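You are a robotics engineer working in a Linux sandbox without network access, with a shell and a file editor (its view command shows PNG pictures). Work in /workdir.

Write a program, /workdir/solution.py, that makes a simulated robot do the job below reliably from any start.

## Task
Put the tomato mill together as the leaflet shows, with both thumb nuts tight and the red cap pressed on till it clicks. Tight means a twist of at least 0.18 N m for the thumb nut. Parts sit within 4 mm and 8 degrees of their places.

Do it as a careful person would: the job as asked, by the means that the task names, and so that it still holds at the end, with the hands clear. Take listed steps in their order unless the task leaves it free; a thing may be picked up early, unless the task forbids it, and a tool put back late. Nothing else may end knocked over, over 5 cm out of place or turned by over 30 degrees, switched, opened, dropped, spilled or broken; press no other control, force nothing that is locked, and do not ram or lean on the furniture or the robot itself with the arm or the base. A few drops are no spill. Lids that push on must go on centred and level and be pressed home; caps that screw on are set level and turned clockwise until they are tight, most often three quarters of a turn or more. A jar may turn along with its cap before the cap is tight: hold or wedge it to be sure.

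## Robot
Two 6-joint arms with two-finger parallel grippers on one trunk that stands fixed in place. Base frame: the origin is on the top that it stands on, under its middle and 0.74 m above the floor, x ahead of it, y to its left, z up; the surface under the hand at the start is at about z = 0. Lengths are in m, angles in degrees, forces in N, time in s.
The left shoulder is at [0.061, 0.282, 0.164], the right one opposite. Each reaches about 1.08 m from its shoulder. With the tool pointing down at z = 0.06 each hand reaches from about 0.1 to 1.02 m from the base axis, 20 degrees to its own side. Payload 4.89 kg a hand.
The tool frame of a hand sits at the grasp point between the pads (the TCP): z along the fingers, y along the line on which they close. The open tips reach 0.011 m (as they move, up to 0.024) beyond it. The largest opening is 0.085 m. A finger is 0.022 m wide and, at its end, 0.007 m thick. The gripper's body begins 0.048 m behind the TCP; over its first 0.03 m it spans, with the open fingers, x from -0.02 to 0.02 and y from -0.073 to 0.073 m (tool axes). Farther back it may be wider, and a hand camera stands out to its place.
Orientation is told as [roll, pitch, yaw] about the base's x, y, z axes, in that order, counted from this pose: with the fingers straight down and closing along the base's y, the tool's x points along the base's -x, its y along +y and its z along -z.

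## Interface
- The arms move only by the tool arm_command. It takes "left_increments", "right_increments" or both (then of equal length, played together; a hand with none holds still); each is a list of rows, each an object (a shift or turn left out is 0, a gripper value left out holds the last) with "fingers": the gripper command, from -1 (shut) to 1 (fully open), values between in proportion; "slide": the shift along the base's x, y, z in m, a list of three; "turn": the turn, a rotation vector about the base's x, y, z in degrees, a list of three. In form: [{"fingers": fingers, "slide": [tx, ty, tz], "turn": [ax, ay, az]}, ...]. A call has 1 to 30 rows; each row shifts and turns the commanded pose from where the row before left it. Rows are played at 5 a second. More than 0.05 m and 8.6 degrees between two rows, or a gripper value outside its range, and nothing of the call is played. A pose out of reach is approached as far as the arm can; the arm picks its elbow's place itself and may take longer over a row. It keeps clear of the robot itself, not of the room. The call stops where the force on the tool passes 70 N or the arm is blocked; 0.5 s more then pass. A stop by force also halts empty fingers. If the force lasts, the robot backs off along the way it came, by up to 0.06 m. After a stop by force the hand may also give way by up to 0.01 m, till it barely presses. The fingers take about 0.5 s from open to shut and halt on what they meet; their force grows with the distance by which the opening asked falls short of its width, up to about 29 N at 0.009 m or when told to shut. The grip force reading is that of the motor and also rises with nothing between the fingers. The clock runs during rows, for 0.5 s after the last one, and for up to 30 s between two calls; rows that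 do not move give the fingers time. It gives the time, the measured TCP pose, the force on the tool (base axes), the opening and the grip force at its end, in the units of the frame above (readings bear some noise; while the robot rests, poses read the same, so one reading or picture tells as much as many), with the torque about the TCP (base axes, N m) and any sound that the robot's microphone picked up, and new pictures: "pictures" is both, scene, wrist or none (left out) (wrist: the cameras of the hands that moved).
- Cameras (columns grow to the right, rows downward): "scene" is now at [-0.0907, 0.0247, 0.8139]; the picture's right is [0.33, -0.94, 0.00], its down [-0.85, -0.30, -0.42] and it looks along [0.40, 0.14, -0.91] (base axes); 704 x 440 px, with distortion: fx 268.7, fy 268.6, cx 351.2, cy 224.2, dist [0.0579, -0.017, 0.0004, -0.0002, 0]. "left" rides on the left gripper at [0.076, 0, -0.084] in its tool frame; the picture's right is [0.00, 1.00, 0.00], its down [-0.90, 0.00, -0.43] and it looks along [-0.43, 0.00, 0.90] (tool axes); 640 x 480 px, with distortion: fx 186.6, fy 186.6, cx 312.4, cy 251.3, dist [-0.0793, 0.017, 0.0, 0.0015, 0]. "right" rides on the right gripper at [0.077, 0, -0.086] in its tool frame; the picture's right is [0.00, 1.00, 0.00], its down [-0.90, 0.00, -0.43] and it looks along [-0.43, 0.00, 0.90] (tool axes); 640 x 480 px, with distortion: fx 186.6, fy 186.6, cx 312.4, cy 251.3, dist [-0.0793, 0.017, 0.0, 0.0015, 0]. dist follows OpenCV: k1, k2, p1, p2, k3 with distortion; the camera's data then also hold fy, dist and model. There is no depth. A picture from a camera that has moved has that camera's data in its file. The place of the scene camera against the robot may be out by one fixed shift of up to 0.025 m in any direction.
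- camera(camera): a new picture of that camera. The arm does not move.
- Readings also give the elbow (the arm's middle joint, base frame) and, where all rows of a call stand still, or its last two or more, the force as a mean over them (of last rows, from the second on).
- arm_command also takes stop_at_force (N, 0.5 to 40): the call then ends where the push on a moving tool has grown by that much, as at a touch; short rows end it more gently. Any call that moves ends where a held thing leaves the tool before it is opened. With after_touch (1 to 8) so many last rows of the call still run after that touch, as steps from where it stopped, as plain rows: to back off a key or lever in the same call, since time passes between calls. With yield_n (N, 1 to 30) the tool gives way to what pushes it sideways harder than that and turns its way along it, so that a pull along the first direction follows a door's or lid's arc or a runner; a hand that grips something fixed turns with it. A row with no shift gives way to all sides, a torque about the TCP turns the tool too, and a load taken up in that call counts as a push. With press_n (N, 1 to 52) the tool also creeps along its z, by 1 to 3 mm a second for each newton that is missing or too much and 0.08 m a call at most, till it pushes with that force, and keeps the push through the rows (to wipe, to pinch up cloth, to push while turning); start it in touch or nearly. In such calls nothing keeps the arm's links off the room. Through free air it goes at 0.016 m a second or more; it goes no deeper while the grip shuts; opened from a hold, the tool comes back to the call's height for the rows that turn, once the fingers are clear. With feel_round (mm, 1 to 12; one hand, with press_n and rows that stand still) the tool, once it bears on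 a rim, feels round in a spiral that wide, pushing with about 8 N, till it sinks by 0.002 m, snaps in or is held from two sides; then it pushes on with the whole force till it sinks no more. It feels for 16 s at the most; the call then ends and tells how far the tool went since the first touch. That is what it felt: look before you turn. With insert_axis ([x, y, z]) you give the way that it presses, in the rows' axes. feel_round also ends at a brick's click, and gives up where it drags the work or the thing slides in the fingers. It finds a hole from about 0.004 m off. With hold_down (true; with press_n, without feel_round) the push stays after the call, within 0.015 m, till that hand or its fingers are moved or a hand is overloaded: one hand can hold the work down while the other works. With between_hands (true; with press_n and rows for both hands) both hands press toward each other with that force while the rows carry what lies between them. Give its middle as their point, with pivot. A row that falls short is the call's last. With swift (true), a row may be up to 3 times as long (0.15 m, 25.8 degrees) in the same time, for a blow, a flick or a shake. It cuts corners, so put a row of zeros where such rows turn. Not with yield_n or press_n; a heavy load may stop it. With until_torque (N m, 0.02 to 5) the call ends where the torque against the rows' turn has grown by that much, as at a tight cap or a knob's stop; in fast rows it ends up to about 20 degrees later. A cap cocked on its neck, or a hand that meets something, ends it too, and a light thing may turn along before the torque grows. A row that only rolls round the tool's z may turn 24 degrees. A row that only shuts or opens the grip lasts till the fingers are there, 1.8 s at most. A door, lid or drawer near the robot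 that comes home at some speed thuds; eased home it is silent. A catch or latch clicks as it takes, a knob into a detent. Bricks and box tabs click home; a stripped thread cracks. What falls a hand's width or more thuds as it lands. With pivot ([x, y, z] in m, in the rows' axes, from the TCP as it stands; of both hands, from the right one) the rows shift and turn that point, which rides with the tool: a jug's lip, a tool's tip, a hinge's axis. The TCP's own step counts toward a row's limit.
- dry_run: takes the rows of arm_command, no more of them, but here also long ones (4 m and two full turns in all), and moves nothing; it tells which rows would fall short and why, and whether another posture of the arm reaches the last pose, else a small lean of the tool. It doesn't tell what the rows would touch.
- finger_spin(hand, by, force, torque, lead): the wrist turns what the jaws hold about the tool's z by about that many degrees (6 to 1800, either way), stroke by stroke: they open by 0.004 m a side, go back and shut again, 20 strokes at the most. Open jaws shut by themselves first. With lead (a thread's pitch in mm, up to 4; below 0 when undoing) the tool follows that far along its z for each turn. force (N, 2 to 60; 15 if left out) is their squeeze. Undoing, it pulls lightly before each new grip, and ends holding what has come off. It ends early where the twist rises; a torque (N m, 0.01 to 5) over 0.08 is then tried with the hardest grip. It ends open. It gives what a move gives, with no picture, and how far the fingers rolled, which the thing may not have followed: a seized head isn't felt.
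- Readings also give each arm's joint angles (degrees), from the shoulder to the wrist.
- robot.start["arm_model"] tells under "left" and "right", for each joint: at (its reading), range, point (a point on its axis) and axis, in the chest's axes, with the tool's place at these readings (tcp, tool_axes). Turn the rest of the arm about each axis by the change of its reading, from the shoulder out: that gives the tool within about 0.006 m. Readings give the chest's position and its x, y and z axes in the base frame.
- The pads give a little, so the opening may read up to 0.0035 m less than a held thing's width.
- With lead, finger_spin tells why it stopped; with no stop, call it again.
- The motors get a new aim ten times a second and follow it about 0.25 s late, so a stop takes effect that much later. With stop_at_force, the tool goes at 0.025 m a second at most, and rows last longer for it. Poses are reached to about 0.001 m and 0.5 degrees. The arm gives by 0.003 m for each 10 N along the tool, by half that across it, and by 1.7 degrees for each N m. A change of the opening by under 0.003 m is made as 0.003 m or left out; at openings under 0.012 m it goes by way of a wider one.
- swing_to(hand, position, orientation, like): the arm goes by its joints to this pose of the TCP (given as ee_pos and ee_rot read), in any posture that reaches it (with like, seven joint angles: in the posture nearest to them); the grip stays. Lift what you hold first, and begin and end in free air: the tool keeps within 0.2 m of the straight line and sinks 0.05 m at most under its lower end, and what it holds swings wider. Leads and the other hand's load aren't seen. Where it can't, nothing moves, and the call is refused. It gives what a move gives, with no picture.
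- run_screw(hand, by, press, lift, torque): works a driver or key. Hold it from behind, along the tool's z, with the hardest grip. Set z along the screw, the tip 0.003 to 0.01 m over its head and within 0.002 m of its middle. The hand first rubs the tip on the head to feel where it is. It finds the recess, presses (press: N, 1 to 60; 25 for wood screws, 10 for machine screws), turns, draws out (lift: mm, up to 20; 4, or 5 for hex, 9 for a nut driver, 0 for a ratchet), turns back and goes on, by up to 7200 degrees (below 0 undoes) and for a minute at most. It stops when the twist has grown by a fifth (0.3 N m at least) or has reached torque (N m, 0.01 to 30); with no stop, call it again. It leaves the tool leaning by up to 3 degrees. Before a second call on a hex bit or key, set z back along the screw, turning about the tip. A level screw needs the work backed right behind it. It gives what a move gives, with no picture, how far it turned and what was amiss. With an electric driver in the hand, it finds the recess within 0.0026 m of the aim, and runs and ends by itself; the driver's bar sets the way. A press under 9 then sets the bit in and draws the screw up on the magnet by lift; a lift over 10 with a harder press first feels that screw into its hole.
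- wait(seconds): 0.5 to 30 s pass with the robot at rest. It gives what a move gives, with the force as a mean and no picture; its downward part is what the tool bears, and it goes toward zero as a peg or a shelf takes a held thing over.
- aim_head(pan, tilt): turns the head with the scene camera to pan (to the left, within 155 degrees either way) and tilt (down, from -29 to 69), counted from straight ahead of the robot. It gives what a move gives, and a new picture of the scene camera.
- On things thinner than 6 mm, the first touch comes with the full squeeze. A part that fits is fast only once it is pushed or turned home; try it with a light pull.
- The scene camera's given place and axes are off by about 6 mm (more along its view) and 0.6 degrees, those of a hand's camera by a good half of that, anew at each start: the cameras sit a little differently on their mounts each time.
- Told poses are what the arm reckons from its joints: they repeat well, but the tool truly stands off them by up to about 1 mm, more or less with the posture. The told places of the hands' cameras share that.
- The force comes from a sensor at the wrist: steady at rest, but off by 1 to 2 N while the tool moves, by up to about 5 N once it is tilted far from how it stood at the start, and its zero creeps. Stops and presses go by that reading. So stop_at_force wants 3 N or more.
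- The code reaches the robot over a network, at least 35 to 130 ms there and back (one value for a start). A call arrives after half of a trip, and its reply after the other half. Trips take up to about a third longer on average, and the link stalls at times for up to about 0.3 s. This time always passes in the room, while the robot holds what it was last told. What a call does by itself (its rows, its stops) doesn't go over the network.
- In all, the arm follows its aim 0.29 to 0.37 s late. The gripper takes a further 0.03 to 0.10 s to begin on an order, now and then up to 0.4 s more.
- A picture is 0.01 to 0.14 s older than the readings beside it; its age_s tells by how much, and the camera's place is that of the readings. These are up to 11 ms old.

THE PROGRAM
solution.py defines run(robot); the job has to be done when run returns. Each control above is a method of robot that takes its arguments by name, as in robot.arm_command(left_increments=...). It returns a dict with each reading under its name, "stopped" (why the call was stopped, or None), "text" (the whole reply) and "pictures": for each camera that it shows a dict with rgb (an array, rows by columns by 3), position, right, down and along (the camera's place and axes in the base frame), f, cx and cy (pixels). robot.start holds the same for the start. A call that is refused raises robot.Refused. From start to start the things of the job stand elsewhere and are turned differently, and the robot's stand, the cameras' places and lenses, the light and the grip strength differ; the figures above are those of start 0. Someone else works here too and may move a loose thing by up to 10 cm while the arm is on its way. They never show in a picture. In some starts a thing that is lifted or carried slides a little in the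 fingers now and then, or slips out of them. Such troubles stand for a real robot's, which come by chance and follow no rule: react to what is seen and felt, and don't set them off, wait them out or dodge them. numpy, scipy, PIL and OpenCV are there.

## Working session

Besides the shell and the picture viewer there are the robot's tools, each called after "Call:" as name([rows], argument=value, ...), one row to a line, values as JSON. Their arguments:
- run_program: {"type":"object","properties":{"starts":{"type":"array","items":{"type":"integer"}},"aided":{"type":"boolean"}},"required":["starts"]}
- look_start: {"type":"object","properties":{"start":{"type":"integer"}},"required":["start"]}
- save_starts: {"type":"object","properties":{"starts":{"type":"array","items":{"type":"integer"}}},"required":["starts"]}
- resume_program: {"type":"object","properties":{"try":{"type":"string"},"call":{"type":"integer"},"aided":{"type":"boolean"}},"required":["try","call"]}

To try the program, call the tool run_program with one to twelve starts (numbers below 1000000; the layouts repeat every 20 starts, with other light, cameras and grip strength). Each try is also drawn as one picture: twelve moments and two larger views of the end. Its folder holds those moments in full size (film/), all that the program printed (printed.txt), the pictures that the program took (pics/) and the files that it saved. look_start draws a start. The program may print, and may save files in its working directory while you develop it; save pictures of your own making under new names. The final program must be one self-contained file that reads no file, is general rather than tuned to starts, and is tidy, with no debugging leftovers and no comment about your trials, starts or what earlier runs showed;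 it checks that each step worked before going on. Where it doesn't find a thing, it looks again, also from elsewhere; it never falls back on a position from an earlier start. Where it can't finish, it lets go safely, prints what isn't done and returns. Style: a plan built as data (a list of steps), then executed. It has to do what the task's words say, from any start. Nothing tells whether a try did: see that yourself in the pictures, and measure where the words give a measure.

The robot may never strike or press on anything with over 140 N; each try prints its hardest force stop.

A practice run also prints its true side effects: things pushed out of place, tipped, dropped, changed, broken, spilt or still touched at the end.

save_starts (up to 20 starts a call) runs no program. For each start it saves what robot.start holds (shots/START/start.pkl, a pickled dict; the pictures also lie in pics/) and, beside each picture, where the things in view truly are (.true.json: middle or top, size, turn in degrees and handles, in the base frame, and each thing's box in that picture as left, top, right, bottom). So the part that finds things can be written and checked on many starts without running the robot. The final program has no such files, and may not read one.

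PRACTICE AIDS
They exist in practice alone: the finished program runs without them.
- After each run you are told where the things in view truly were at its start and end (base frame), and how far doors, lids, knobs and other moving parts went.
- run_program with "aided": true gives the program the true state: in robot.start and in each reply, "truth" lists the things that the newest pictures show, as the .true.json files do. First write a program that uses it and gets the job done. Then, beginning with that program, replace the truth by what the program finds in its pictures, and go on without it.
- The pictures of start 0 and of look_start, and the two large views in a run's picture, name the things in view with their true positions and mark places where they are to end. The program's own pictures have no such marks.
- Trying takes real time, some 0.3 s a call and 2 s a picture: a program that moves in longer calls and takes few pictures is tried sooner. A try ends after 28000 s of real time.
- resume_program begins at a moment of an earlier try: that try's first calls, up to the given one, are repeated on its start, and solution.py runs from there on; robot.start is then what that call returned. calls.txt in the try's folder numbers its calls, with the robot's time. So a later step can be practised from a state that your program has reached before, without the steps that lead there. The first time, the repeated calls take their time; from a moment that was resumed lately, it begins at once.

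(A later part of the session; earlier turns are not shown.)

```bash
cd /workdir; cat src/d_view.py src/d_zfind.py
```

```text
# ---------------------------------------------------------------- pictures

TABLE_COLOUR = np.array([1.0, 0.84, 0.42], np.float32)

# Middle and spread of log(red / green), log(blue / green) and log(green) in a balanced picture.
COLOURS = {"table": ((0.17, -0.66, -0.14), (0.025, 0.06, 0.35)),
           "pale": ((0.08, -0.32, -0.35), (0.035, 0.11, 0.45)),
           "black": ((0.15, -0.43, -1.5), (0.07, 0.17, 0.4)),
           "blue": ((-0.11, 0.12, -0.75), (0.09, 0.12, 0.4)),
           "wood": ((0.36, -0.62, -0.72), (0.1, 0.13, 0.3)),
           "brass": ((0.26, -0.95, -0.3), (0.06, 0.17, 0.35)),
           "red": ((1.05, -0.45, -1.2), (0.22, 0.2, 0.35))}


def sample(image, uv):
    """An image's values at any stack of pixel places."""
    flat = uv.reshape(-1, 2).astype(np.float32)
    padded = np.resize(flat, (len(flat) // 1024 + 1, 1024, 2))
    values = cv2.remap(image, padded, None, cv2.INTER_LINEAR, borderMode=cv2.BORDER_REPLICATE)
    return values.reshape(-1, *image.shape[2:])[:len(flat)].reshape(uv.shape[:-1] + image.shape[2:])


def blur(image, sigma):
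    return cv2.GaussianBlur(image, (0, 0), sigma)


def balanced(rgb):
    """The picture with light and colour cast taken out, going by the yellow table."""
    pixels = blur(rgb, 2)[::4, ::4].reshape(-1, 3) + 1
    red, green, blue = pixels.T
    yellow = np.where((green < red * 1.02) & (green > red * 0.68) & (red > np.median(red) * 0.7), 1 - blue / green, 0)
    return rgb * TABLE_COLOUR / np.median(pixels[yellow >= np.percentile(yellow, 95) - 0.1], axis=0)


def gripper_hulls(opening):
    """Convex pieces, in the tool frame, that cover the gripper as its camera sees it."""
    tip, half = tip_reach(opening), opening / 2
    pieces = [[(x, y, z) for x in (-0.03, 0.03) for y in (-0.04, 0.04) for z in (-0.059, -0.1)]]
    for side in (-1, 1):
        pad = [(half, tip), (half + 0.007, tip), (half + 0.013, tip - 0.012), (half, tip - 0.04), (half + 0.014, tip - 0.04)]
        link = [(half + 0.001, tip - 0.04), (half + 0.03, tip - 0.044), (0.004 + half / 8, -0.075), (0.08 + half / 4, -0.095)]
        pieces += [[(x, side * y, z) for x in (-0.011, 0.011) for y, z in pad],
                   [(x, side * y, z) for x in (-0.012, 0.014) for y, z in link]]
    return [np.array(piece) for piece in pieces]


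class View:
    """A picture of a hand's camera, with the hand's pose and the robot's balls when it was taken."""

    def __init__(self, picture, tool, opening, robot, mount):
        self.rgb = balanced(picture["rgb"].astype(np.float32))
        self.glare = (picture["rgb"].min(2) > 215).astype(np.float32)
        self.lens = picture["f"], picture["fy"], picture["cx"], picture["cy"], picture["dist"]
        self.told = pose(picture["position"], np.transpose([picture["right"], picture["down"], picture["along"]]))
        self.tool, self.opening, self.robot, self.load = tool, opening, robot, None
        self.set_mount(mount)

    def set_mount(self, mount):
        """Correct the camera's told place, and mark the pixels that the gripper leaves free."""
        self.frame = self.told @ mount
        self.eye = self.frame[:3, 3]
        self.free = np.zeros(self.rgb.shape[:2], np.float32)
        self.free[4:-4, 4:-4] = 1
        for piece in gripper_hulls(self.opening):
            cv2.fillConvexPoly(self.free, cv2.convexHull(self.project(carry(self.tool, piece)).astype(np.int32)), 0)
        self.free = cv2.erode(self.free, np.ones((3, 3)))

    def project(self, points, frame=None):
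        frame = self.frame if frame is None else frame
        local = (points - frame[:3, 3]) @ frame[:3, :3]
        depth = np.maximum(local[..., 2], 1e-3)
        x, y = np.clip(local[..., 0] / depth, -9, 9), np.clip(local[..., 1] / depth, -9, 9)
        fx, fy, cx, cy, (k1, k2, p1, p2, _) = self.lens
        r2 = np.minimum(x * x + y * y, 6)
        bulge = 1 + r2 * (k1 + k2 * r2)
        return np.stack([fx * (x * bulge + 2 * p1 * x * y + p2 * (r2 + 2 * x * x)) + cx,
                         fy * (y * bulge + 2 * p2 * x * y + p1 * (r2 + 2 * y * y)) + cy], -1)

    def shows(self, points, things):
        """Which points lie in the picture with neither the robot nor one of the things before them."""
        shown = sample(self.free, self.project(points)) > 0.99
        points = points[shown]
        rays, lengths = unit(self.eye - points), np.linalg.norm(self.eye - points, axis=1)[:, None]

        def chords(centres, radii):
            from_eye = rays @ (self.eye - centres).T
            half = np.sqrt(np.maximum(radii ** 2 - ((self.eye - centres) ** 2).sum(1) + from_eye ** 2, 0))
            return np.maximum(lengths - from_eye - half, 0.0012), np.minimum(lengths - from_eye + half, lengths)

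        clear = np.greater_equal(*chords(self.robot[:, :3], self.robot[:, 3])).all(1)
        for thing in [*things, self.load] if self.load else things:
            gone, end = np.squeeze(chords(thing.middle[None], thing.shape.extent), -1)
            for _ in range(30):
                live = np.flatnonzero(clear & (gone < end))
                if not len(live):
                    break
                apart = thing.distance(points[live] + rays[live] * gone[live, None])
                clear[live[apart < -0.0002]] = False
                gone[live] += np.maximum(apart, 0) + 0.0012
        shown[shown] = clear
        return shown

    def level(self, points, height):
        """Where the camera's rays through the points pass a height."""
        return self.eye + (points - self.eye) * (height - self.eye[2]) / (points[..., 2:] - self.eye[2])

    def outline(self, thing, things=None):
        """The thing's edge points in its own frame, their pixels and normals; given things, only those shown."""
        edges = thing.shape.edges(carry(inverse(thing.frame), self.eye))
        if things is not None:
            edges = edges[self.shows(carry(thing.frame, edges[:, :3]), [thing, *things])]
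        return edges

    def trace(self, frame, edges, camera=None):
        """Where edge points fall in the picture, and the edges' normals there."""
        uv = self.project(carry(frame, edges[:, :3]), camera)
        along = unit(self.project(carry(frame, edges[:, :3] + edges[:, 3:] * 1e-4), camera) - uv)
        return uv, along[:, ::-1] * (-1, 1)

    def nearest_edges(self, uv, normals, radius):
        """For each pixel place, how far along its normal the likeliest edge lies, and how strong it is."""
        steps = np.arange(-radius - 2, radius + 2.01, 0.25)
        line = uv[:, None] + normals[:, None] * steps[:, None]
        profile = sum(sample(self.rgb, line + normals[:, None, ::-1] * (-k, k)) for k in (-1, 0, 1)) / 3
        slope = np.linalg.norm(gaussian_filter1d(profile, 2.5, axis=1, order=1), axis=2) * 4
        before, here, after = slope[:, 7:-9], slope[:, 8:-8], slope[:, 9:-7]
        merit = np.sqrt(here) * (here >= before) * (here > after) * np.exp(-0.85 * (steps[8:-8] / radius) ** 2)
        best = np.arange(len(uv)), merit.argmax(1)
        bend = np.minimum(before[best] - 2 * here[best] + after[best], -1e-9)
        return steps[8:-8][best[1]] + 0.125 * (before[best] - after[best]) / bend, here[best] * (merit[best] > 0)

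    @cached_property
    def grain(self):
        """At each pixel, the direction across the edge there as a doubled angle; short where there is no edge."""
        smooth = blur(self.rgb, 0.7)
        du, dv = cv2.Sobel(smooth, -1, 1, 0, scale=1 / 8), cv2.Sobel(smooth, -1, 0, 1, scale=1 / 8)
        uu, vv, uv = (blur(product.sum(2), 0.9) for product in (du * du, dv * dv, du * dv))
        return np.dstack([uu - vv, 2 * uv]) / (uu + vv + 0.03 ** 2)[..., None]

    @cached_property
    def soft_grain(self):
        return blur(self.grain * self.free[..., None], 0.8)

    @cached_property
    def tints(self):
        """For each colour, how likely each pixel is to show it."""
        red, green, blue = np.moveaxis(np.log(blur(self.rgb, 0.7) + 0.02), -1, 0)
        features = np.dstack([red - green, blue - green, green])
        odds = {name: (1 + (((features - np.float32(middle)) / np.float32(spread)) ** 2).sum(2) / 8) ** -5.5
                      / np.float32(np.prod(spread) ** 0.5) for name, (middle, spread) in COLOURS.items()}
        total = sum(odds.values()) + 0.05
        return {name: chance / total for name, chance in odds.items()}


def doubled(normals):
    """Directions as their doubled angles, so that opposite ones are alike."""
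    return np.stack([normals[:, 0] ** 2 - normals[:, 1] ** 2, 2 * normals[:, 0] * normals[:, 1]], -1)


def nudged(frame, step):
    """A frame shifted (m) and turned (degrees) along its own axes."""
    return frame @ pose(step[:3], spin(step[3:], 1))


def settle_on(misfit, spread, start, scale):
    """Robust least squares, each unknown held near zero within its spread."""
    free = np.flatnonzero(spread)
    x, probes = start.copy(), np.diag(spread * 1e-3)[free]
    for _ in range(4):
        error = misfit(x)
        slopes = np.stack([misfit(x + probe) - error for probe in probes], 1) * 1e3
        weighted = slopes.T / (1 + (error / scale) ** 2) / (2 * scale) ** 2
        step = np.linalg.solve(weighted @ slopes + np.eye(len(free)), weighted @ error + x[free] / spread[free])
        x[free] -= spread[free] * step
    return x


def fit(views, thing, spread, things=(), radii=(4, 2.5, 1.5, 1.5), about=None, mount=np.zeros(6)):
    """Move a thing till its edges lie on those in the views; with `mount`, the views' camera too.

    spread: how far it may be off along and about each axis of the frame `about` (else its own), in m and degrees.
    Gives the thing as fitted and the change to the camera's mount.
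    """
    about = thing.frame if about is None else about
    within = inverse(about) @ thing.frame
    x, outlines = np.zeros(12), []
    for turn, radius in enumerate(radii):
        now = Thing(thing.kind, nudged(about, x[:6]) @ within)
        if turn % 2 == 0:
            outlines = [(view, view.outline(now, things)) for view in views]
        matches = []
        for view, edges in outlines:
            if len(edges):
                uv, normals = view.trace(now.frame, edges, nudged(view.frame, x[6:]))
                offsets, strength = view.nearest_edges(uv, normals, radius)
                real = strength > 0.02
                matches.append((view, edges[real, :3], (uv + normals * offsets[:, None])[real], normals[real]))
        if not matches:
            break

        def misfit(trial):
            frame = nudged(about, trial[:6]) @ within
            return np.concatenate([((view.project(carry(frame, points), nudged(view.frame, trial[6:])) - uv) * normals).sum(1)
                                   for view, points, uv, normals in matches])

        x = settle_on(misfit, np.r_[spread, mount], x, max(0.35, radius / 5))
    return Thing(thing.kind, nudged(about, x[:6]) @ within), nudged(np.eye(4), x[6:])


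# ---------------------------------------------------------------- finding things

def stance(height, tilt=0.0, toward=0.0):
    """A way to lie: the origin's height in mm, and how far and toward which of its sides the thing's axis leans."""
    return pose(UP * height * MM, spin(spin(UP, toward)[:, 1], tilt))


@dataclass
class Looks:
    """How to spot a kind of thing: a patch or ring of colour (middle and radius in mm), and the ways it may lie."""
    colour: str
    patch: tuple
    radius: float
    stances: list
    yaws: range = range(1)
    spread: tuple = (0.004, 0.004, 0, 0, 0, 0)
    leeway: tuple = (9, 9)
    hollow: bool = False


FLAT, LOOSE = (0.004, 0.004, 0, 0, 0, 6), (0.004, 0.004, 0.003, 6, 6, 8)

LOOKS = {
    "bowl": Looks("blue", (0, 0, 128), 88, [stance(0)], range(-180, 0, 6), FLAT, (17, 17), True),
    "leaflet": Looks("pale", (0, 45, 85), 130, [stance(0)], range(-150, -29, 3), FLAT, (170, 70)),
    "bridge": Looks("blue", (0, 0, 8), 60, [stance(12), stance(0)], range(-90, 90, 3), (0.004, 0.004, 0.001, 0, 0, 3), (90, 20)),
    "sieve": Looks("pale", (0, 0, 3), 48, [stance(0)], leeway=(23, 23)),
    "paddle": Looks("pale", (0, 0, 14), 44, [stance(0, 14, 130), stance(14)] + [stance(7, 19, side) for side in range(0, 360, 45)],
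                    range(0, 360, 15), LOOSE, (22, 22)),
    "paddle holder": Looks("wood", (0, 0, 6), 42, [stance(0)], leeway=(21, 21)),
    "crank": Looks("wood", (68, 0, 28), 14, [stance(0)], range(0, 360, 6), FLAT),
    "cap": Looks("red", (0, 0, 10), 12, [stance(0)]),
    "spring": Looks("black", (0, 0, 17), 12, [stance(0)]),
    "nut": Looks("brass", (0, 0, 11), 12, [stance(0)], leeway=(16, 16)),
}


def lattice(reach, step):
    """Level shifts on a square grid."""
    lines = [np.arange(-int(far / step), int(far / step) + 1) * step for far in np.broadcast_to(reach, 2)]
    return np.stack(np.meshgrid(*lines, [0.0], indexing="ij"), -1)[:, :, 0]


def unclaimed(view, points, colour, things):
    """Which points the view shows with no known thing of that colour before or behind them."""
    return view.shows(view.level(points, 0), [thing for thing in things if colour in thing.shape.colours])


def patches(views, looks, height, middle, reach, things):
    """Places at a height where the views agree on a patch that no known thing accounts for, the strongest first."""
    cells = 16 if looks.hollow else 4
    grid = lattice(reach, looks.radius * MM / cells) + (middle[0], middle[1], height)
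    radius = np.linalg.norm(lattice(2, 1 / cells), axis=-1)
    inner, outer = np.exp(-((radius - 1) / 0.07) ** 2 if looks.hollow else -radius ** 2), np.exp(-radius ** 2 / 4)
    inner, outer = inner / inner.sum(), outer / outer.sum()
    votes, voters = 0, 1
    for view in views:
        uv = view.project(grid)
        tint, table = sample(view.tints[looks.colour], uv), sample(view.tints["table"] * view.free, uv)
        lit = tint > 0.2
        lit[lit] = view.shows(grid[lit], things) & unclaimed(view, grid[lit], looks.colour, things)
        patch = cv2.filter2D(tint * lit, -1, inner - outer, borderType=cv2.BORDER_CONSTANT)
        votes = votes + np.maximum(patch, 0) * (0.3 + cv2.filter2D(table, -1, outer))
        voters = voters + sample(view.free, uv)
    votes = votes / np.sqrt(voters)
    peaks = (votes >= cv2.dilate(votes, np.ones((7, 7)))) & (votes > 0.01)
    return grid[peaks][np.argsort(-votes[peaks])]


def best_poses(views, kind, frames, shifts, count, points=110):
    """Of all frames under all small shifts, those whose edges agree best with the views."""
    scores = np.zeros((len(frames), len(shifts)))
    for view in views:
        for score, frame in zip(scores, frames):
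            edges = view.outline(Thing(kind, frame))
            edges = edges[::len(edges) // points + 1]
            uv, normals = view.trace(frame, edges)
            slopes = (view.project(carry(frame, edges[:, :3]) + spin(UP, -yaw_of(frame))[:, None] * MM) - uv) / MM
            score += (sample(view.soft_grain, uv + np.tensordot(shifts, slopes, 1)) * doubled(normals)).sum(-1).mean(1)
    return [shifted(frames[i], spin(UP, yaw_of(frames[i])) @ shifts[scores[i].argmax()])
            for i in np.argsort(-scores.max(1))[:count]]


def merit(views, thing, things):
    """From 0 to 1, how well the views bear out the thing's edges and its colours."""
    edges, tints = [], []
    every = len(thing.shape.cloud) // 150 + 1
    cloud, colours = carry(thing.frame, thing.shape.cloud[::every]), thing.shape.colours[::every]
    for view in views:
        uv, normals = view.trace(thing.frame, view.outline(thing, things))
        edges.append((sample(view.grain, uv) * doubled(normals)).sum(-1))
        shown = view.shows(cloud + unit(view.eye - cloud) * 0.006, [thing, *things])
        for name in set(colours):
            uv = view.project(cloud[shown & (colours == name)])
            tints.append(np.maximum(sample(view.tints[name], uv), sample(view.glare, uv) * (name in ("brass", "pale"))))
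    edges, tints = np.concatenate(edges), np.concatenate(tints)
    full = len(views[0].outline(thing))
    return edges.sum() / max(len(edges), 0.3 * full) * min(1.0, 0.55 + 0.6 * tints.sum() / (len(tints) + 1))


def home_in(views, thing, things, spread, leeway=0.008):
    """The thing as the views show it, looked for within a small level shift of where it is thought to be."""
    shifts = lattice(leeway, max(leeway / 8, min(np.linalg.norm(view.eye - thing.middle) for view in views) / 200))
    frame = best_poses(views, thing.kind, [thing.frame], shifts.reshape(-1, 3), 1, 400)[0]
    found = fit(views, Thing(thing.kind, frame), spread, things, about=pose(frame[:3, 3]))[0]
    found.merit = merit(views, found, things)
    return found


def find(views, kind, things, middle=(0.35, 0.0), reach=0.7):
    """The likeliest pose of a kind of thing near a place, apart from the things already known."""
    looks = LOOKS[kind]
    patch = np.multiply(looks.patch, MM)
    leeway = np.multiply(looks.leeway, MM)
    best = None
    for place in patches(views, looks, carry(looks.stances[0], patch)[2], middle, reach, things)[:6] if views else ():
        near = sorted((view for view in views if looks.hollow or view.shows(place[None], things)[0]),
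                      key=lambda view: np.linalg.norm(view.eye - place) ** 2 / abs(view.eye - place)[2])[:4]
        if not near or best and best.merit > 0.62:
            continue
        frames = [pose(axes=spin(UP, yaw)) @ lie for lie in looks.stances for yaw in looks.yaws]
        frames = [shifted(frame, (place - carry(frame, patch)) * (1, 1, 0)) for frame in frames]
        shifts = lattice(leeway, max(leeway[1] / 16, np.linalg.norm(near[0].eye - place) / 140)).reshape(-1, 3)
        for frame in best_poses(near, kind, frames, shifts, 3 if len(looks.stances) > 2 else 1):
            thing = home_in(near, Thing(kind, frame), things, looks.spread, min(leeway[1], 0.02))
            cloud = carry(thing.frame, thing.shape.cloud[thing.shape.colours == looks.colour])
            own = max(unclaimed(view, cloud[::len(cloud) // 60 + 1], looks.colour, things).mean() for view in near)
            if own > 0.45 and thing.merit > (best.merit if best else 0.3):
                best = thing
    return best
```

```bash
cd /workdir; cat src/e_arm.py src/f_cell.py
```

```text
# ---------------------------------------------------------------- moving an arm

SELF_MARGIN, MAST_MARGIN = 0.031, 0.025
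CEILING = 0.38


class Arm:
    """One arm: its readings, the pose it was last told, and the moves it can make."""

    def __init__(self, cell, side):
        self.cell, self.side = cell, side
        self.linkage = Linkage(side, cell.reply)
        self.aim = self.tool
        self.mount = np.eye(4)
        self.load = self.part = self.grasp = None
        self.parked = False

    def read(self, name):
        return self.cell.reply[f"{self.side}_{name}"]

    @property
    def tool(self):
        turn = Rotation.from_euler("xyz", self.read("ee_rot"), degrees=True).as_matrix()
        return pose(self.read("ee_pos"), turn @ FINGERS_DOWN)

    @property
    def other(self):
        return self.cell.arms["right" if self.side == "left" else "left"]

    def balls(self, tools, opening, load=None):
        """The hand, and what it holds, as balls for a stack of tool poses."""
        own = hand_balls(opening)
        if load:
            cloud = load.shape.cloud[::max(1, len(load.shape.cloud) // 90)]
            own = np.vstack([own, np.c_[carry(load.frame, cloud), np.full(len(cloud), 0.003)]])
        centres = np.einsum("nij,kj->nki", tools[:, :3, :3], own[:, :3]) + tools[:, None, :3, 3]
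        return np.concatenate([centres, np.broadcast_to(own[:, 3:], centres.shape[:2] + (1,))], -1)

    def body(self, tool=None):
        """The whole arm as balls."""
        tools = (self.tool if tool is None else tool)[None]
        _, upper, lower = self.linkage.solve(tools)
        return np.vstack([self.linkage.column, upper[0], lower[0], self.balls(tools, WIDEST)[0, :8]])

    def room(self, tools, opening, things, load=None, alone=False):
        """The least gap to the things and to the robot at each tool pose; negative where the arm cannot go.

        alone: as if the other arm were parked.
        """
        tools = np.asarray(tools)
        ok, upper, lower = self.linkage.solve(tools)
        least = np.full(len(tools), -1.0)
        tools, upper, lower = tools[ok], upper[ok], lower[ok]
        if not ok.any():
            return least
        hand = self.balls(tools, opening, load)
        moving, bulk = np.concatenate([hand, lower], 1), np.concatenate([hand[:, :8], lower], 1)
        other = self.other.body(self.other.rest_pose() if alone else None)
        columns = np.vstack([other[:2], self.linkage.column])
        gaps = [gap(bulk, other) - SELF_MARGIN, gap(upper, other) - SELF_MARGIN,
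                gap(bulk[:, np.r_[:8, -8:0]], upper[:, :12]) - SELF_MARGIN,
                gap(hand[:, :8], lower[:, :11]) - SELF_MARGIN,
                gap(np.concatenate([hand[:, :len(hand_balls(opening))], lower], 1), columns) - SELF_MARGIN, gap(hand, columns),
                gap(moving, Linkage.MAST), gap(upper, Linkage.MAST) - MAST_MARGIN,
                gap(hand, other[:21]) - 0.008,
                (bulk[..., 2] - bulk[..., 3]).min(1)]
        gaps += [(thing.distance(moving[..., :3], 0.08) - moving[..., 3]).min(1) for thing in things]
        least[ok] = np.min(gaps, axis=0)
        return least

    def arc(self, a, b):
        """Poses from a to b round the arm's base, the wrist turning the way that its joint allows."""
        hub, ends = self.linkage.hub, []
        for tool in (a, b):
            dx, dy = tool[:2, 3] - hub[:2]
            upright = pose(axes=tool[:3, :3] @ FINGERS_DOWN)
            bearing, yaw = self.linkage.bearing(tool[:3, 3] - tool[:3, 2] * TOOL_LENGTH), yaw_of(upright)
            lean = Rotation.from_matrix(spin(UP, -yaw) @ upright[:3, :3]).as_rotvec(degrees=True)
            ends.append([np.degrees(np.arctan2(dy, dx)), np.hypot(dx, dy), tool[2, 3], bearing + wrap(yaw - bearing), *lean])
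        first, change = np.array(ends[0]), np.subtract(ends[1], ends[0])
        length = np.hypot(np.radians(change[0]) * max(ends[0][1], ends[1][1]), change[1])
        rows = max(1, int(np.ceil(max(length / 0.034, np.linalg.norm(change[3:]) / 7.5))))
        poses = []
        for t in np.arange(rows + 1) / rows:
            around, far, z, yaw, *lean = first + change * t
            position = hub * (1, 1, 0) + spin(UP, around)[:, 0] * far + UP * z
            poses.append(pose(position, spin(UP, yaw) @ spin(lean, 1) @ FINGERS_DOWN))
        return np.array(poses)

    def route(self, a, b, opening, things, load=None):
        """The cheapest heights along the arc from a to b: its poses and cost, or None where there is no way."""
        track = self.arc(a, b)
        levels = np.arange(min(a[2, 3], b[2, 3]), max(CEILING, a[2, 3], b[2, 3]) + 0.012, 0.024)
        first, last = np.abs(levels - a[2, 3]).argmin(), np.abs(levels - b[2, 3]).argmin()
        grid = np.repeat(track[:, None], len(levels), 1)
        grid[:, :, 2, 3] = levels
        grid[0, first], grid[-1, last] = a, b
        room = np.array([self.room(column, opening, things, load) for column in grid])
        room[0, (room[0] < 0.003) & (room[0] > room[0, first] - 0.001)] = 0.003
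        height_toll = 3 * levels if load else 12 * np.abs(levels - 0.22)
        toll = np.where(room > 0.002, 1 + height_toll + 30 * np.maximum(1 - room / 0.03, 0) ** 2, np.inf)
        costs, queue, before = {}, [(0.0, (0, first), None)], {}
        while queue:
            cost, node, parent = heapq.heappop(queue)
            if node in costs:
                continue
            costs[node], before[node] = cost, parent
            for step, climb in ((0, 1), (0, -1), (1, 0), (1, 1), (1, -1)):
                i, j = node[0] + step, node[1] + climb
                if i < len(track) and 0 <= j < len(levels):
                    price = max(toll[i, j], toll[node[0], j], toll[i, node[1]] if step else 0)
                    if np.isfinite(price):
                        heapq.heappush(queue, (cost + price, (i, j), node))
        node = (len(track) - 1, last)
        if node not in costs:
            return None
        cost, poses = costs[node], []
        while before[node]:
            poses.append(grid[node])
            node = before[node]
        return poses[::-1], cost

    def way(self, a, b, opening, things, load=None):
        """A clear way from a to b, straight along the arc or else by way of a place in the open."""
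        direct = self.route(a, b, opening, things, load)
        if direct:
            return direct[0]
        for x, y in ((0.36, 0.1), (0.45, 0.35), (0.3, -0.15)):
            via = pose((x, self.linkage.sign * y, 0.3), tool_axes(-self.linkage.sign * 30))
            legs = [self.route(p, q, opening, things, load) for p, q in ((a, via), (via, b))]
            if all(legs):
                return legs[0][0] + legs[1][0]
        return None

    def play(self, poses, opening=None, **options):
        """Send the tool through the poses; True unless it was stopped or fell short."""
        poses = [p for a, b in zip([self.aim] + list(poses), poses) for p in straight(a, b, 0.048, 8.4)]
        for first in range(0, len(poses), 30):
            batch = poses[first:first + 30]
            rows = [{"slide": (b[:3, 3] - a[:3, 3]).tolist(), "turn": turn_between(a, b).tolist()}
                    for a, b in zip([self.aim] + batch, batch)]
            if opening is not None:
                rows[0]["fingers"] = float(np.clip(2 * opening / WIDEST - 1, -1, 1))
            reply = self.cell.call("arm_command", **{f"{self.side}_increments": rows}, **options)
            stopped = reply["stopped"] or "out of reach" in reply["text"]
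            self.aim = self.tool if stopped else batch[-1]
            self.check_load()
            if stopped:
                return False
        return True

    def check_load(self):
        if self.load and self.read("opening") < self.grasp.grip.width * MM * 0.4:
            self.cell.last_place = carry(self.tool, self.load.middle)
            self.load = None
            raise Trouble("it slipped out of the fingers")

    def move(self, poses, opening=None):
        """Send the tool through poses that should be free."""
        if not self.play(poses, opening):
            raise Trouble(f"the {self.side} arm was stopped on its way")

    def fingers(self, opening):
        self.play([self.aim], opening)

    def slide(self, by, step=0.04, **options):
        """Shift the tool straight from where it was last told to be."""
        return self.play(straight(self.aim, shifted(self.aim, by), step), **options)

    def lower(self, height, step, force):
        """Go straight down to a height; False if a touch of that force ends it sooner."""
        return self.slide(UP * (height - self.aim[2, 3]), step, stop_at_force=force)

    def settle(self, goal, attempts=3):
        """Bring the tool onto a pose close by, as nearly as the arm's steps of 1 mm and half a degree allow."""
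        for attempt in range(attempts):
            steps = np.r_[(goal[:3, 3] - self.tool[:3, 3]) / MM, turn_between(self.tool, goal) * 2]
            steps = np.round(steps) * (np.abs(steps) > 0.5 + 0.1 * attempt)
            if not steps.any():
                return
            self.move([pose(self.aim[:3, 3] + steps[:3] * MM, spin(steps[3:], 0.5) @ self.aim[:3, :3])])

    def command(self, name, **arguments):
        """A call that moves the tool in a way of its own."""
        reply = self.cell.call(name, **arguments)
        self.aim = self.tool
        self.check_load()
        return reply

    def press(self, way, **how):
        """Push along a way with the tool otherwise at rest."""
        self.command("arm_command", **{f"{self.side}_increments": [{}] * 5}, insert_axis=way.tolist(), **how)

    def look(self):
        picture = self.cell.call("camera", camera=self.side)["pictures"][self.side]
        robot = np.vstack([self.body()[:-12], self.other.body(), Linkage.MAST])
        view = View(picture, self.tool, self.read("opening"), robot, self.mount)
        view.load = self.load and Thing(self.load.kind, self.tool @ self.load.frame)
        return view

    def rest_pose(self, bearing=150, far=0.56):
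        turn = self.linkage.sign * bearing
        return pose(self.linkage.hub * (1, 1, 0) + spin(UP, turn)[:, 0] * far + UP * 0.36, tool_axes(turn))

    def park(self):
        """Swing the arm back, close in to its base, where it is out of the other's way."""
        if not self.parked:
            self.go(self.rest_pose(10, 0.36), alone=False)
            self.swing([self.rest_pose(115, 0.34), self.rest_pose()])
            self.parked = True

    def swing(self, stations):
        self.move([p for a, b in zip([self.aim] + stations, stations) for p in self.arc(a, b)[1:]])

    def go(self, goal, opening=None, alone=True):
        """Travel to a pose by a clear way, the other arm parked first."""
        if alone:
            self.other.park()
        if self.parked:
            self.swing([self.rest_pose(115, 0.34), self.rest_pose(10, 0.36)])
            self.parked = False
        if opening is not None and opening < self.read("opening") - 0.005:
            self.fingers(opening)
        poses = self.way(self.aim, goal, opening or self.read("opening"), self.cell.obstacles(), self.load)
        if poses is None:
            raise NoWay(f"the {self.side} arm has no clear way")
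        self.move(poses + [goal], opening)


# ---------------------------------------------------------------- knowing where things are

# Places high above the table from which a hand looks, as (x, y, yaw) for the left arm; each sweep takes the next set.
SWEEPS = (((0.42, 0.3, 0), (0.38, 0.02, 0), (0.3, -0.28, -60)),
          ((0.4, 0.55, 40), (0.48, 0.25, -90), (0.28, 0.05, -140), (0.45, -0.2, -20)),
          ((0.35, 0.45, -60), (0.5, 0.4, 60), (0.32, 0.1, 30), (0.35, -0.15, -120)))
SURE = 0.55


def kind_of(name):
    return "nut" if name.endswith("nut") else name


class Cell:
    """The robot, and where it believes the things to be."""

    def __init__(self, robot):
        self.robot, self.reply = robot, robot.start
        self.things, self.fitted, self.failed_grasps = {}, [], []
        self.last_place, self.mill_in_doubt, self.heard = None, False, ""
        self.arms = {side: Arm(self, side) for side in ("left", "right")}
        self.sweeps = {arm: cycle(SWEEPS) for arm in self.arms.values()}

    def call(self, name, **arguments):
        try:
            reply = getattr(self.robot, name)(**arguments)
        except self.robot.Refused as refusal:
            raise Trouble(f"{name} was refused: {refusal}")
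        if "left_ee_pos" in reply:
            self.reply = reply
        self.heard += str(reply.get("heard", ""))
        return reply

    def by_readiness(self):
        """The arms, the one that is out first."""
        return sorted(self.arms.values(), key=lambda arm: arm.parked)

    def lose(self, name):
        """Give up knowing where a thing is, but for a hint where to look."""
        if name in self.things:
            self.last_place = self.things.pop(name).middle

    def height(self, name):
        """How high a thing's origin lies in the bowl's frame, in mm."""
        return (self.things[name].frame - self.things["bowl"].frame)[2, 3] / MM

    def obstacles(self, *but):
        return [thing for name, thing in self.things.items() if name not in but]

    def pictures(self, arm, tools):
        """A view from each of the tool poses that the arm has a clear way to."""
        views = []
        for tool in tools:
            with suppress(NoWay):
                arm.go(tool, None if arm.load else WIDEST)
                views.append(arm.look())
        return views

    def sweep(self, arm):
        sign = arm.linkage.sign
        return self.pictures(arm, [pose((x, sign * y, 0.31), tool_axes(sign * yaw)) for x, y, yaw in next(self.sweeps[arm])])

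    def look_round(self, place):
        """Views of a place from several sides, by the first arm that gets there."""
        for arm in self.by_readiness():
            sides = [tool_axes(arm.linkage.bearing(place) + turn) for turn in (-100, 0, 100)]
            tools = np.array([pose(place * (1, 1, 0) + UP * 0.25 + axes[:, 0] * 0.03, axes) for axes in sides])
            views = self.pictures(arm, tools[arm.room(tools, WIDEST, self.obstacles(), alone=True) > 0.005])
            if views:
                return views
        return []

    def spot(self, views, name):
        """Look for a thing in the views and note its pose."""
        found = find(views, kind_of(name), self.obstacles(name))
        if found:
            self.things[name] = found
        return found

    def calibrate(self, arm):
        """Find how a hand's camera truly sits, from three sides of the empty bowl."""
        bowl, tools = self.things["bowl"], []
        for yaw, height in ((-130, 0.2), (-40, 0.26), (50, 0.2)):
            axes = tool_axes(arm.linkage.sign * yaw)
            tools.append(pose(bowl.frame[:3, 3] + UP * height - axes[:, 0] * 0.03, axes))
        views = self.pictures(arm, tools)
        for radii in ((12, 8, 5, 3), (3, 2, 1.5, 1.5)):
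            bowl, change = fit(views, bowl, (0.02, 0.02, 0, 0, 0, 5), radii=radii, mount=(0.005,) * 3 + (0.6,) * 3)
            arm.mount = arm.mount @ change
            for view in views:
                view.set_mount(arm.mount)
        if len(views) < 2 or merit(views, bowl, []) < 0.7:
            arm.mount = np.eye(4)
            self.lose("bowl")
            raise Trouble("the pictures of the bowl do not agree")
        self.things["bowl"] = bowl
        return views

    def survey(self, names):
        """Look over the table with each hand, and note the bowl, the leaflet, the holders and the named parts."""
        for arm in self.arms.values():
            if not arm.parked:
                arm.slide(UP * max(0.34 - arm.aim[2, 3], 0))
        views = []
        for arm in (self.arms["right"], self.arms["left"]):
            high = self.sweep(arm)
            for name in ("bowl", "leaflet"):
                if name not in self.things and not self.spot(high, name):
                    raise Trouble(f"the {name} is not to be seen")
            views += self.calibrate(arm) + high
            for view in high:
                view.set_mount(arm.mount)
        for name in ("leaflet", *sorted(names, key=lambda name: -SHAPES[kind_of(name)].extent), "paddle holder"):
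            found = self.spot(views, name)
            if name == "bridge" and found and found.frame[2, 3] > 0.006:
                self.things["bridge holder"] = Thing("bridge holder", raised(found.frame, -found.frame[2, 3]))

    def recheck(self, views, name):
        """The thing's pose from close views: where it was, or else somewhere near."""
        thing = self.things[name]
        found = home_in(views, thing, self.obstacles(name), LOOKS[thing.kind].spread)
        if found.merit < SURE:
            other = find(views, thing.kind, self.obstacles(name), thing.middle, 0.15)
            found = other if other and other.merit > found.merit + 0.03 else found
        if found.merit < 0.36:
            self.lose(name)
            raise Trouble(f"the {name} is not where it was")
        self.things[name] = found
        return found

    def search(self, name):
        """Look for a lost part where it was last, then all over the table."""
        views = [] if self.last_place is None else self.look_round(self.last_place)
        found = self.spot(views, name)
        for arm in self.by_readiness():
            if found and found.merit > SURE - 0.05:
                return
            views += self.sweep(arm)
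            found = self.spot(views, name)
        if not found:
            raise Trouble(f"the {name} is not to be found")

    def locate_mill(self, views):
        """Fit the bowl anew; the parts in it go along."""
        before = self.things["bowl"]
        bowl = home_in(views, before, self.obstacles("bowl"), (0.004, 0.004, 0.001, 0, 0, 3))
        if bowl.merit < SURE:
            bowl = find(views, "bowl", self.obstacles("bowl", *self.fitted), before.middle, 0.25)
        self.mill_in_doubt = not bowl or bowl.merit < SURE
        if self.mill_in_doubt:
            raise Trouble("the bowl is not where it was")
        if abs(wrap(yaw_of(bowl.frame) - yaw_of(before.frame))) > 90:
            bowl.frame = bowl.frame @ pose(axes=spin(UP, 180))
        for name in self.fitted:
            self.things[name].frame = bowl.frame @ inverse(before.frame) @ self.things[name].frame
        self.things["bowl"] = bowl
```

```bash
cd /workdir; cat src/g_take.py src/i_plan.py
```

```text
# ---------------------------------------------------------------- taking hold of a part

@dataclass
class Part:
    """A part and its seat in the bowl's frame, in mm.

    entry: from how far over its seat it may touch; clear: the height at which it passes over the mill;
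    yaws: the turns in which it fits; guide: the height at which it meets the paddle's shaft, if that guides it.
    """
    name: str
    seat: tuple
    entry: float
    clear: float = 180
    yaws: tuple = range(0, 360, 15)
    guide: float = None

    @property
    def kind(self):
        return kind_of(self.name)


@dataclass
class Grip:
    """In mm: where the pads take a part, how far the tips pass that place, and the part's width there.

    turns: the lines on which the fingers may close; leans: how far they may lean if the part is to be seated so.
    """
    at: tuple
    depth: float
    width: float
    turns: range = range(0, 360, 15)
    leans: float = 27


ACROSS = range(0, 360, 180)
GRIPS = {"sieve": [Grip((0, 0, 12), 7, 22)],
         "paddle": [Grip((0, 0, 54), 14, 12.7)],
         "spring": [Grip((0, 0, 21), 10, 20.4)],
         "bridge": [Grip((x, 0, 4), 7, 26, ACROSS) for x in (0, -22, 22)],
         "nut": [Grip((0, 0, 10.5), 6, 23.8, leans=0)],
         "crank": [Grip((0, 0, 6), 4.5, 24, ACROSS, 18), Grip((68, 0, 28), 10, 24.6, leans=-1)],
         "cap": [Grip((0, 0, 8), 5.5, 21.6)]}
LEANS = range(-45, 46, 9)
FINGER_ROOM = 0.02


@dataclass
class Grasp:
    """A way to take a part: the tool's pose at the part, and the pose from which it comes in."""
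    grip: Grip
    turn: float
    lean: float
    tool: np.ndarray
    above: np.ndarray
    arm: Arm = None
    cost: float = 0.0

    def near(self, other, distance, angle):
        return (np.linalg.norm((self.tool - other.tool)[:3, 3]) < distance
                and np.linalg.norm(turn_between(self.tool, other.tool)) < angle)


def lay_grasp(thing, grip, turn, lean):
    """The grasp as deep as the grip asks, but with the tips' lowest corner off the table."""
    pads = thing.frame @ pose(np.multiply(grip.at, MM), tool_axes(turn, lean))
    along = pads[:3, 2]
    pads = shifted(pads, pads[:3, 0] * -0.006 * np.clip(lean / 27, -1, 1))
    corners = carry(pads, [(x, y * (grip.width * MM / 2 + 0.007), 0) for x in (-0.011, 0.011) for y in (-1, 1)])
    over_floor = carry(inverse(thing.frame), corners)[:, 2].min() - (grip.at[2] - grip.depth) * MM
    depth = min(over_floor / max(np.cos(np.radians(lean)), 0.1), (corners[:, 2].min() - 0.0015) / max(-along[2], 0.1))
    tool = shifted(pads, along * (depth - tip_reach(grip.width * MM)))
    cloud = carry(inverse(pads), carry(thing.frame, thing.shape.cloud))
    nearest = cloud[np.abs(cloud[:, 0]) < 0.04, 2].min()
    back = max(depth + 0.024 - nearest, (0.08 - tool[2, 3]) / max(-along[2], 0.6))
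    return Grasp(grip, turn, lean, tool, shifted(tool, -along * back))


def strain(arm, tools):
    """A price for turning the wrist far from its middle."""
    return np.array([abs(wrap(yaw_of(tool @ pose(axes=FINGERS_DOWN)) - arm.linkage.bearing(tool[:3, 3]))) for tool in tools]) / 180


def best_seat(cell, arm, part, held, grip):
    """The roomiest tool pose that seats the part, held so; None if there is none."""
    bowl = cell.things["bowl"].frame
    tools = np.array([bowl @ pose(np.multiply(part.seat, MM), spin(UP, yaw)) @ inverse(held) for yaw in part.yaws])
    tools = tools[strain(arm, tools) < 0.86]
    if not len(tools):
        return None
    room = np.min([arm.room([raised(tool, rise) for tool in tools], grip.width * MM + 0.012, cell.obstacles(part.name), alone=True)
                   for rise in (0, 0.1)], axis=0)
    best = np.argmin(strain(arm, tools) + 2 * np.maximum(1 - room / 0.01, 0) + 9 * (room < 0.0005))
    return tools[best] if room[best] >= 0.0005 else None


def grasps(cell, thing, others, leans):
    """The clear ways to take hold of a part, the cheapest first; those like a way that failed cost more."""
    found = []
    for rank, grip in enumerate(GRIPS[thing.kind]):
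        options = [lay_grasp(thing, grip, turn, lean) for turn in grip.turns for lean in leans]
        options = [option for option in options if option.tool[2, 2] < -0.6]
        tools, opening = np.array([option.tool for option in options]), grip.width * MM + FINGER_ROOM
        for arm in cell.arms.values() if options else ():
            room = np.min([arm.room(stack, opening, others, alone=True) for stack in
                           (tools, [option.above for option in options], [raised(tool, 0.04) for tool in tools])], axis=0)
            hand = arm.balls(tools, opening)
            clear = (room > 0.002) & ((thing.distance(hand[..., :3]) - hand[..., 3]).min(1) > 0.0005)
            costs = strain(arm, tools) + 4 * np.maximum(1 - room / 0.02, 0) + 1.5 * arm.parked + (rank > 0)
            for option, cost in zip(compress(options, clear), costs[clear]):
                cost += sum(1 + 3 * option.near(failed, 0.03, 40) for failed in cell.failed_grasps if failed.arm is arm)
                found.append(replace(option, arm=arm, cost=cost + abs(option.lean) / 12))
    return sorted(found, key=lambda grasp: grasp.cost)


def seatable(cell, part, thing, options):
    """The first of the grasps with which the part can go straight to its seat."""
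    for grasp in [option for option in options if abs(option.lean) <= option.grip.leans][:25]:
        if best_seat(cell, grasp.arm, part, inverse(grasp.tool) @ thing.frame, grasp.grip) is not None:
            return grasp
    return None


def choose_grasp(cell, part):
    thing = cell.things[part.name]
    options = grasps(cell, thing, cell.obstacles(part.name), LEANS)
    if not options:
        cell.lose(part.name)
        raise Trouble(f"no hand can take the {part.name}")
    direct = seatable(cell, part, thing, options)
    return direct if direct and direct.cost < options[0].cost + 6 else options[0]


def approach(cell, part):
    """Bring an open hand over the part and look at it closely. Gives the grasp that fits what it sees."""
    for _ in range(4):
        planned = choose_grasp(cell, part)
        cell.failed_grasps.append(planned)
        planned.arm.go(planned.above, planned.grip.width * MM + FINGER_ROOM)
        thing = cell.recheck([planned.arm.look()], part.name)
        grasp = replace(lay_grasp(thing, planned.grip, planned.turn, planned.lean), arm=planned.arm)
        if grasp.near(planned, 0.008, 8):
            return grasp
        cell.failed_grasps.pop()
    raise Trouble(f"the {part.name} does not keep still")


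def pick(cell, part):
    """Take the part up. Gives the arm that holds it."""
    grasp = approach(cell, part)
    arm, thing = grasp.arm, cell.things[part.name]
    arm.settle(grasp.above, 1)
    cell.lose(part.name)
    if not arm.slide((grasp.tool - arm.tool)[:3, 3], 0.005, stop_at_force=5):
        raise Trouble(f"the fingers met something at the {part.name}")
    arm.settle(grasp.tool, 1)
    arm.fingers(0)
    if not -0.004 < arm.read("opening") - grasp.grip.width * MM < 0.002:
        raise Trouble(f"the {part.name} is not between the fingers")
    held = inverse(arm.tool) @ thing.frame
    off_centre = carry(held, np.multiply(grasp.grip.at, MM))[1]
    arm.load, arm.part, arm.grasp = Thing(thing.kind, shifted(held, (0, -off_centre, 0))), part, grasp
    cell.failed_grasps.pop()
    if not arm.slide(UP * 0.04, 0.015):
        raise Trouble(f"the {part.name} did not come up")
    return arm


def let_go(cell, arm):
    cell.things[arm.part.name] = Thing(arm.load.kind, arm.tool @ arm.load.frame)
    arm.load = None
    arm.fingers(arm.grasp.grip.width * MM + 0.012)


def set_down(cell, arm):
    """Put the held part on a free patch of the table, from where it can be taken the right way."""
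    part = arm.part
    places = np.array([(x, y, 0) for x in np.arange(0.2, 0.56, 0.04) for y in np.arange(-0.4, 0.41, 0.04)])
    free = np.min([thing.distance(places + UP * z, 1) for thing in cell.obstacles() for z in (0.01, 0.12)], axis=0)
    price = np.linalg.norm(places - arm.tool[:3, 3], axis=1) * 0.1 - np.minimum(free - arm.load.shape.extent, 0.08)
    for place in places[np.argsort(price)][:60]:
        frames = [pose(place, spin(UP, yaw)) @ LOOKS[part.kind].stances[0] for yaw in range(0, 360, 30)]
        tools = np.array([frame @ inverse(arm.load.frame) for frame in frames])
        room = arm.room(tools, WIDEST, cell.obstacles(), arm.load)
        best = np.argmin(strain(arm, tools) + 9 * (room < 0.012))
        thing = Thing(part.kind, frames[best])
        if room[best] >= 0.012 and seatable(cell, part, thing, grasps(cell, thing, cell.obstacles(), (0,))):
            with suppress(NoWay):
                arm.go(raised(tools[best], 0.03))
                arm.slide(-UP * 0.05, 0.002, stop_at_force=3)
                let_go(cell, arm)
                arm.slide(-arm.aim[:3, 2] * 0.05)
                return
    raise Trouble(f"there is no free place for the {part.name}")


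def fetch(cell, part):
    """Get the part into a hand, held so that it can go to its seat. Gives that arm."""
    for _ in range(4):
        if part.name not in cell.things:
            cell.search(part.name)
        arm = pick(cell, part)
        grip = arm.grasp.grip
        if abs(arm.grasp.lean) <= grip.leans and best_seat(cell, arm, part, arm.load.frame, grip) is not None:
            return arm
        set_down(cell, arm)
    raise Trouble(f"the {part.name} cannot be taken the right way")


# ---------------------------------------------------------------- the plan

SIEVE = Part("sieve", (0, 0, 70), 9)
PADDLE = Part("paddle", (0, 0, 74.5), 14.5, yaws=(0,))
SPRING = Part("spring", (0, 0, 97.5), 67.5, guide=143)
BRIDGE = Part("bridge", (0, 0, 130), 35, yaws=(0, 180))
FIRST_NUT = Part("first nut", (102, 0, 144), 10)
SECOND_NUT = Part("second nut", (-102, 0, 144), 10)
CRANK = Part("crank", (0, 0, 143.2), 22, yaws=(0,), guide=155)
CAP = Part("cap", (0, 0, 156), 9, clear=198, guide=162)
PARTS = (SIEVE, PADDLE, SPRING, BRIDGE, FIRST_NUT, SECOND_NUT, CRANK, CAP)


def look_over_table(cell, parts):
    cell.survey([part.name for part in parts])


def stand_clear(cell, parts):
    """Take the hands away, after a last look at the parts that show."""
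    views = cell.look_round(cell.things["bowl"].middle)
    astray = [part.name for part in parts if not on_seat(cell, part, views, cell.height(part.name))]
    for arm in cell.arms.values():
        arm.park()
    if astray:
        raise Trouble("not seen in place: " + ", ".join(astray))


@dataclass
class Step:
    words: str
    action: Callable
    subject: object
    tries: int = 8


PLAN = [Step("look over the table", look_over_table, PARTS, 3),
        Step("lay the sieve plate in the bowl", seat_part, SIEVE),
        Step("stand the paddle in the sieve plate", seat_part, PADDLE),
        Step("put the spring over the shaft", seat_part, SPRING),
        Step("lay the bridge over the shaft and the studs", seat_part, BRIDGE),
        Step("put the first thumb nut on its stud", seat_part, FIRST_NUT),
        Step("tighten the first thumb nut", tighten, FIRST_NUT, 3),
        Step("put the second thumb nut on its stud", seat_part, SECOND_NUT),
        Step("tighten the second thumb nut", tighten, SECOND_NUT, 3),
        Step("put the crank on the shaft", seat_part, CRANK),
        Step("put the cap on the shaft", seat_part, CAP),
        Step("press the cap till it clicks", press_home, CAP, 3),
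        Step("look the mill over and stand clear", stand_clear, (BRIDGE, FIRST_NUT, SECOND_NUT, CRANK, CAP), 1)]


def recover(cell):
    """Get the hands empty and up in the clear, and the mill in sight."""
    for arm in cell.arms.values():
        if arm.load:
            arm.slide(UP * 0.03, 0.01)
        elif not arm.parked and arm.aim[2, 3] < 0.22:
            arm.fingers(min(arm.read("opening") + 0.012, WIDEST))
            withdraw(arm)
    if cell.mill_in_doubt:
        cell.locate_mill(cell.look_round(cell.things["bowl"].middle))
    for arm in cell.arms.values():
        if arm.load:
            set_down(cell, arm)


def carry_out(cell, step):
    """Do a step, trying again after trouble. True once it is done."""
    cell.failed_grasps = []
    for attempt in range(step.tries):
        try:
            if attempt:
                recover(cell)
            step.action(cell, step.subject)
            return True
        except Trouble as trouble:
            print(f"Trouble in '{step.words}': {trouble}.")
    return False


def let_go_safely(cell):
    """Leave the hands empty and clear; a part with no free place is lowered onto what lies under it."""
    with suppress(Trouble):
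        recover(cell)
    for arm in cell.arms.values():
        with suppress(Trouble):
            if arm.load:
                arm.lower(0.02, 0.004, 3)
                let_go(cell, arm)
            if not arm.parked:
                withdraw(arm)


def run(robot):
    cell = Cell(robot)
    for number, step in enumerate(PLAN):
        if not carry_out(cell, step):
            let_go_safely(cell)
            print("Not done: " + "; ".join(left.words for left in PLAN[number:]) + ".")
            return
    print("The tomato mill is put together.")
```

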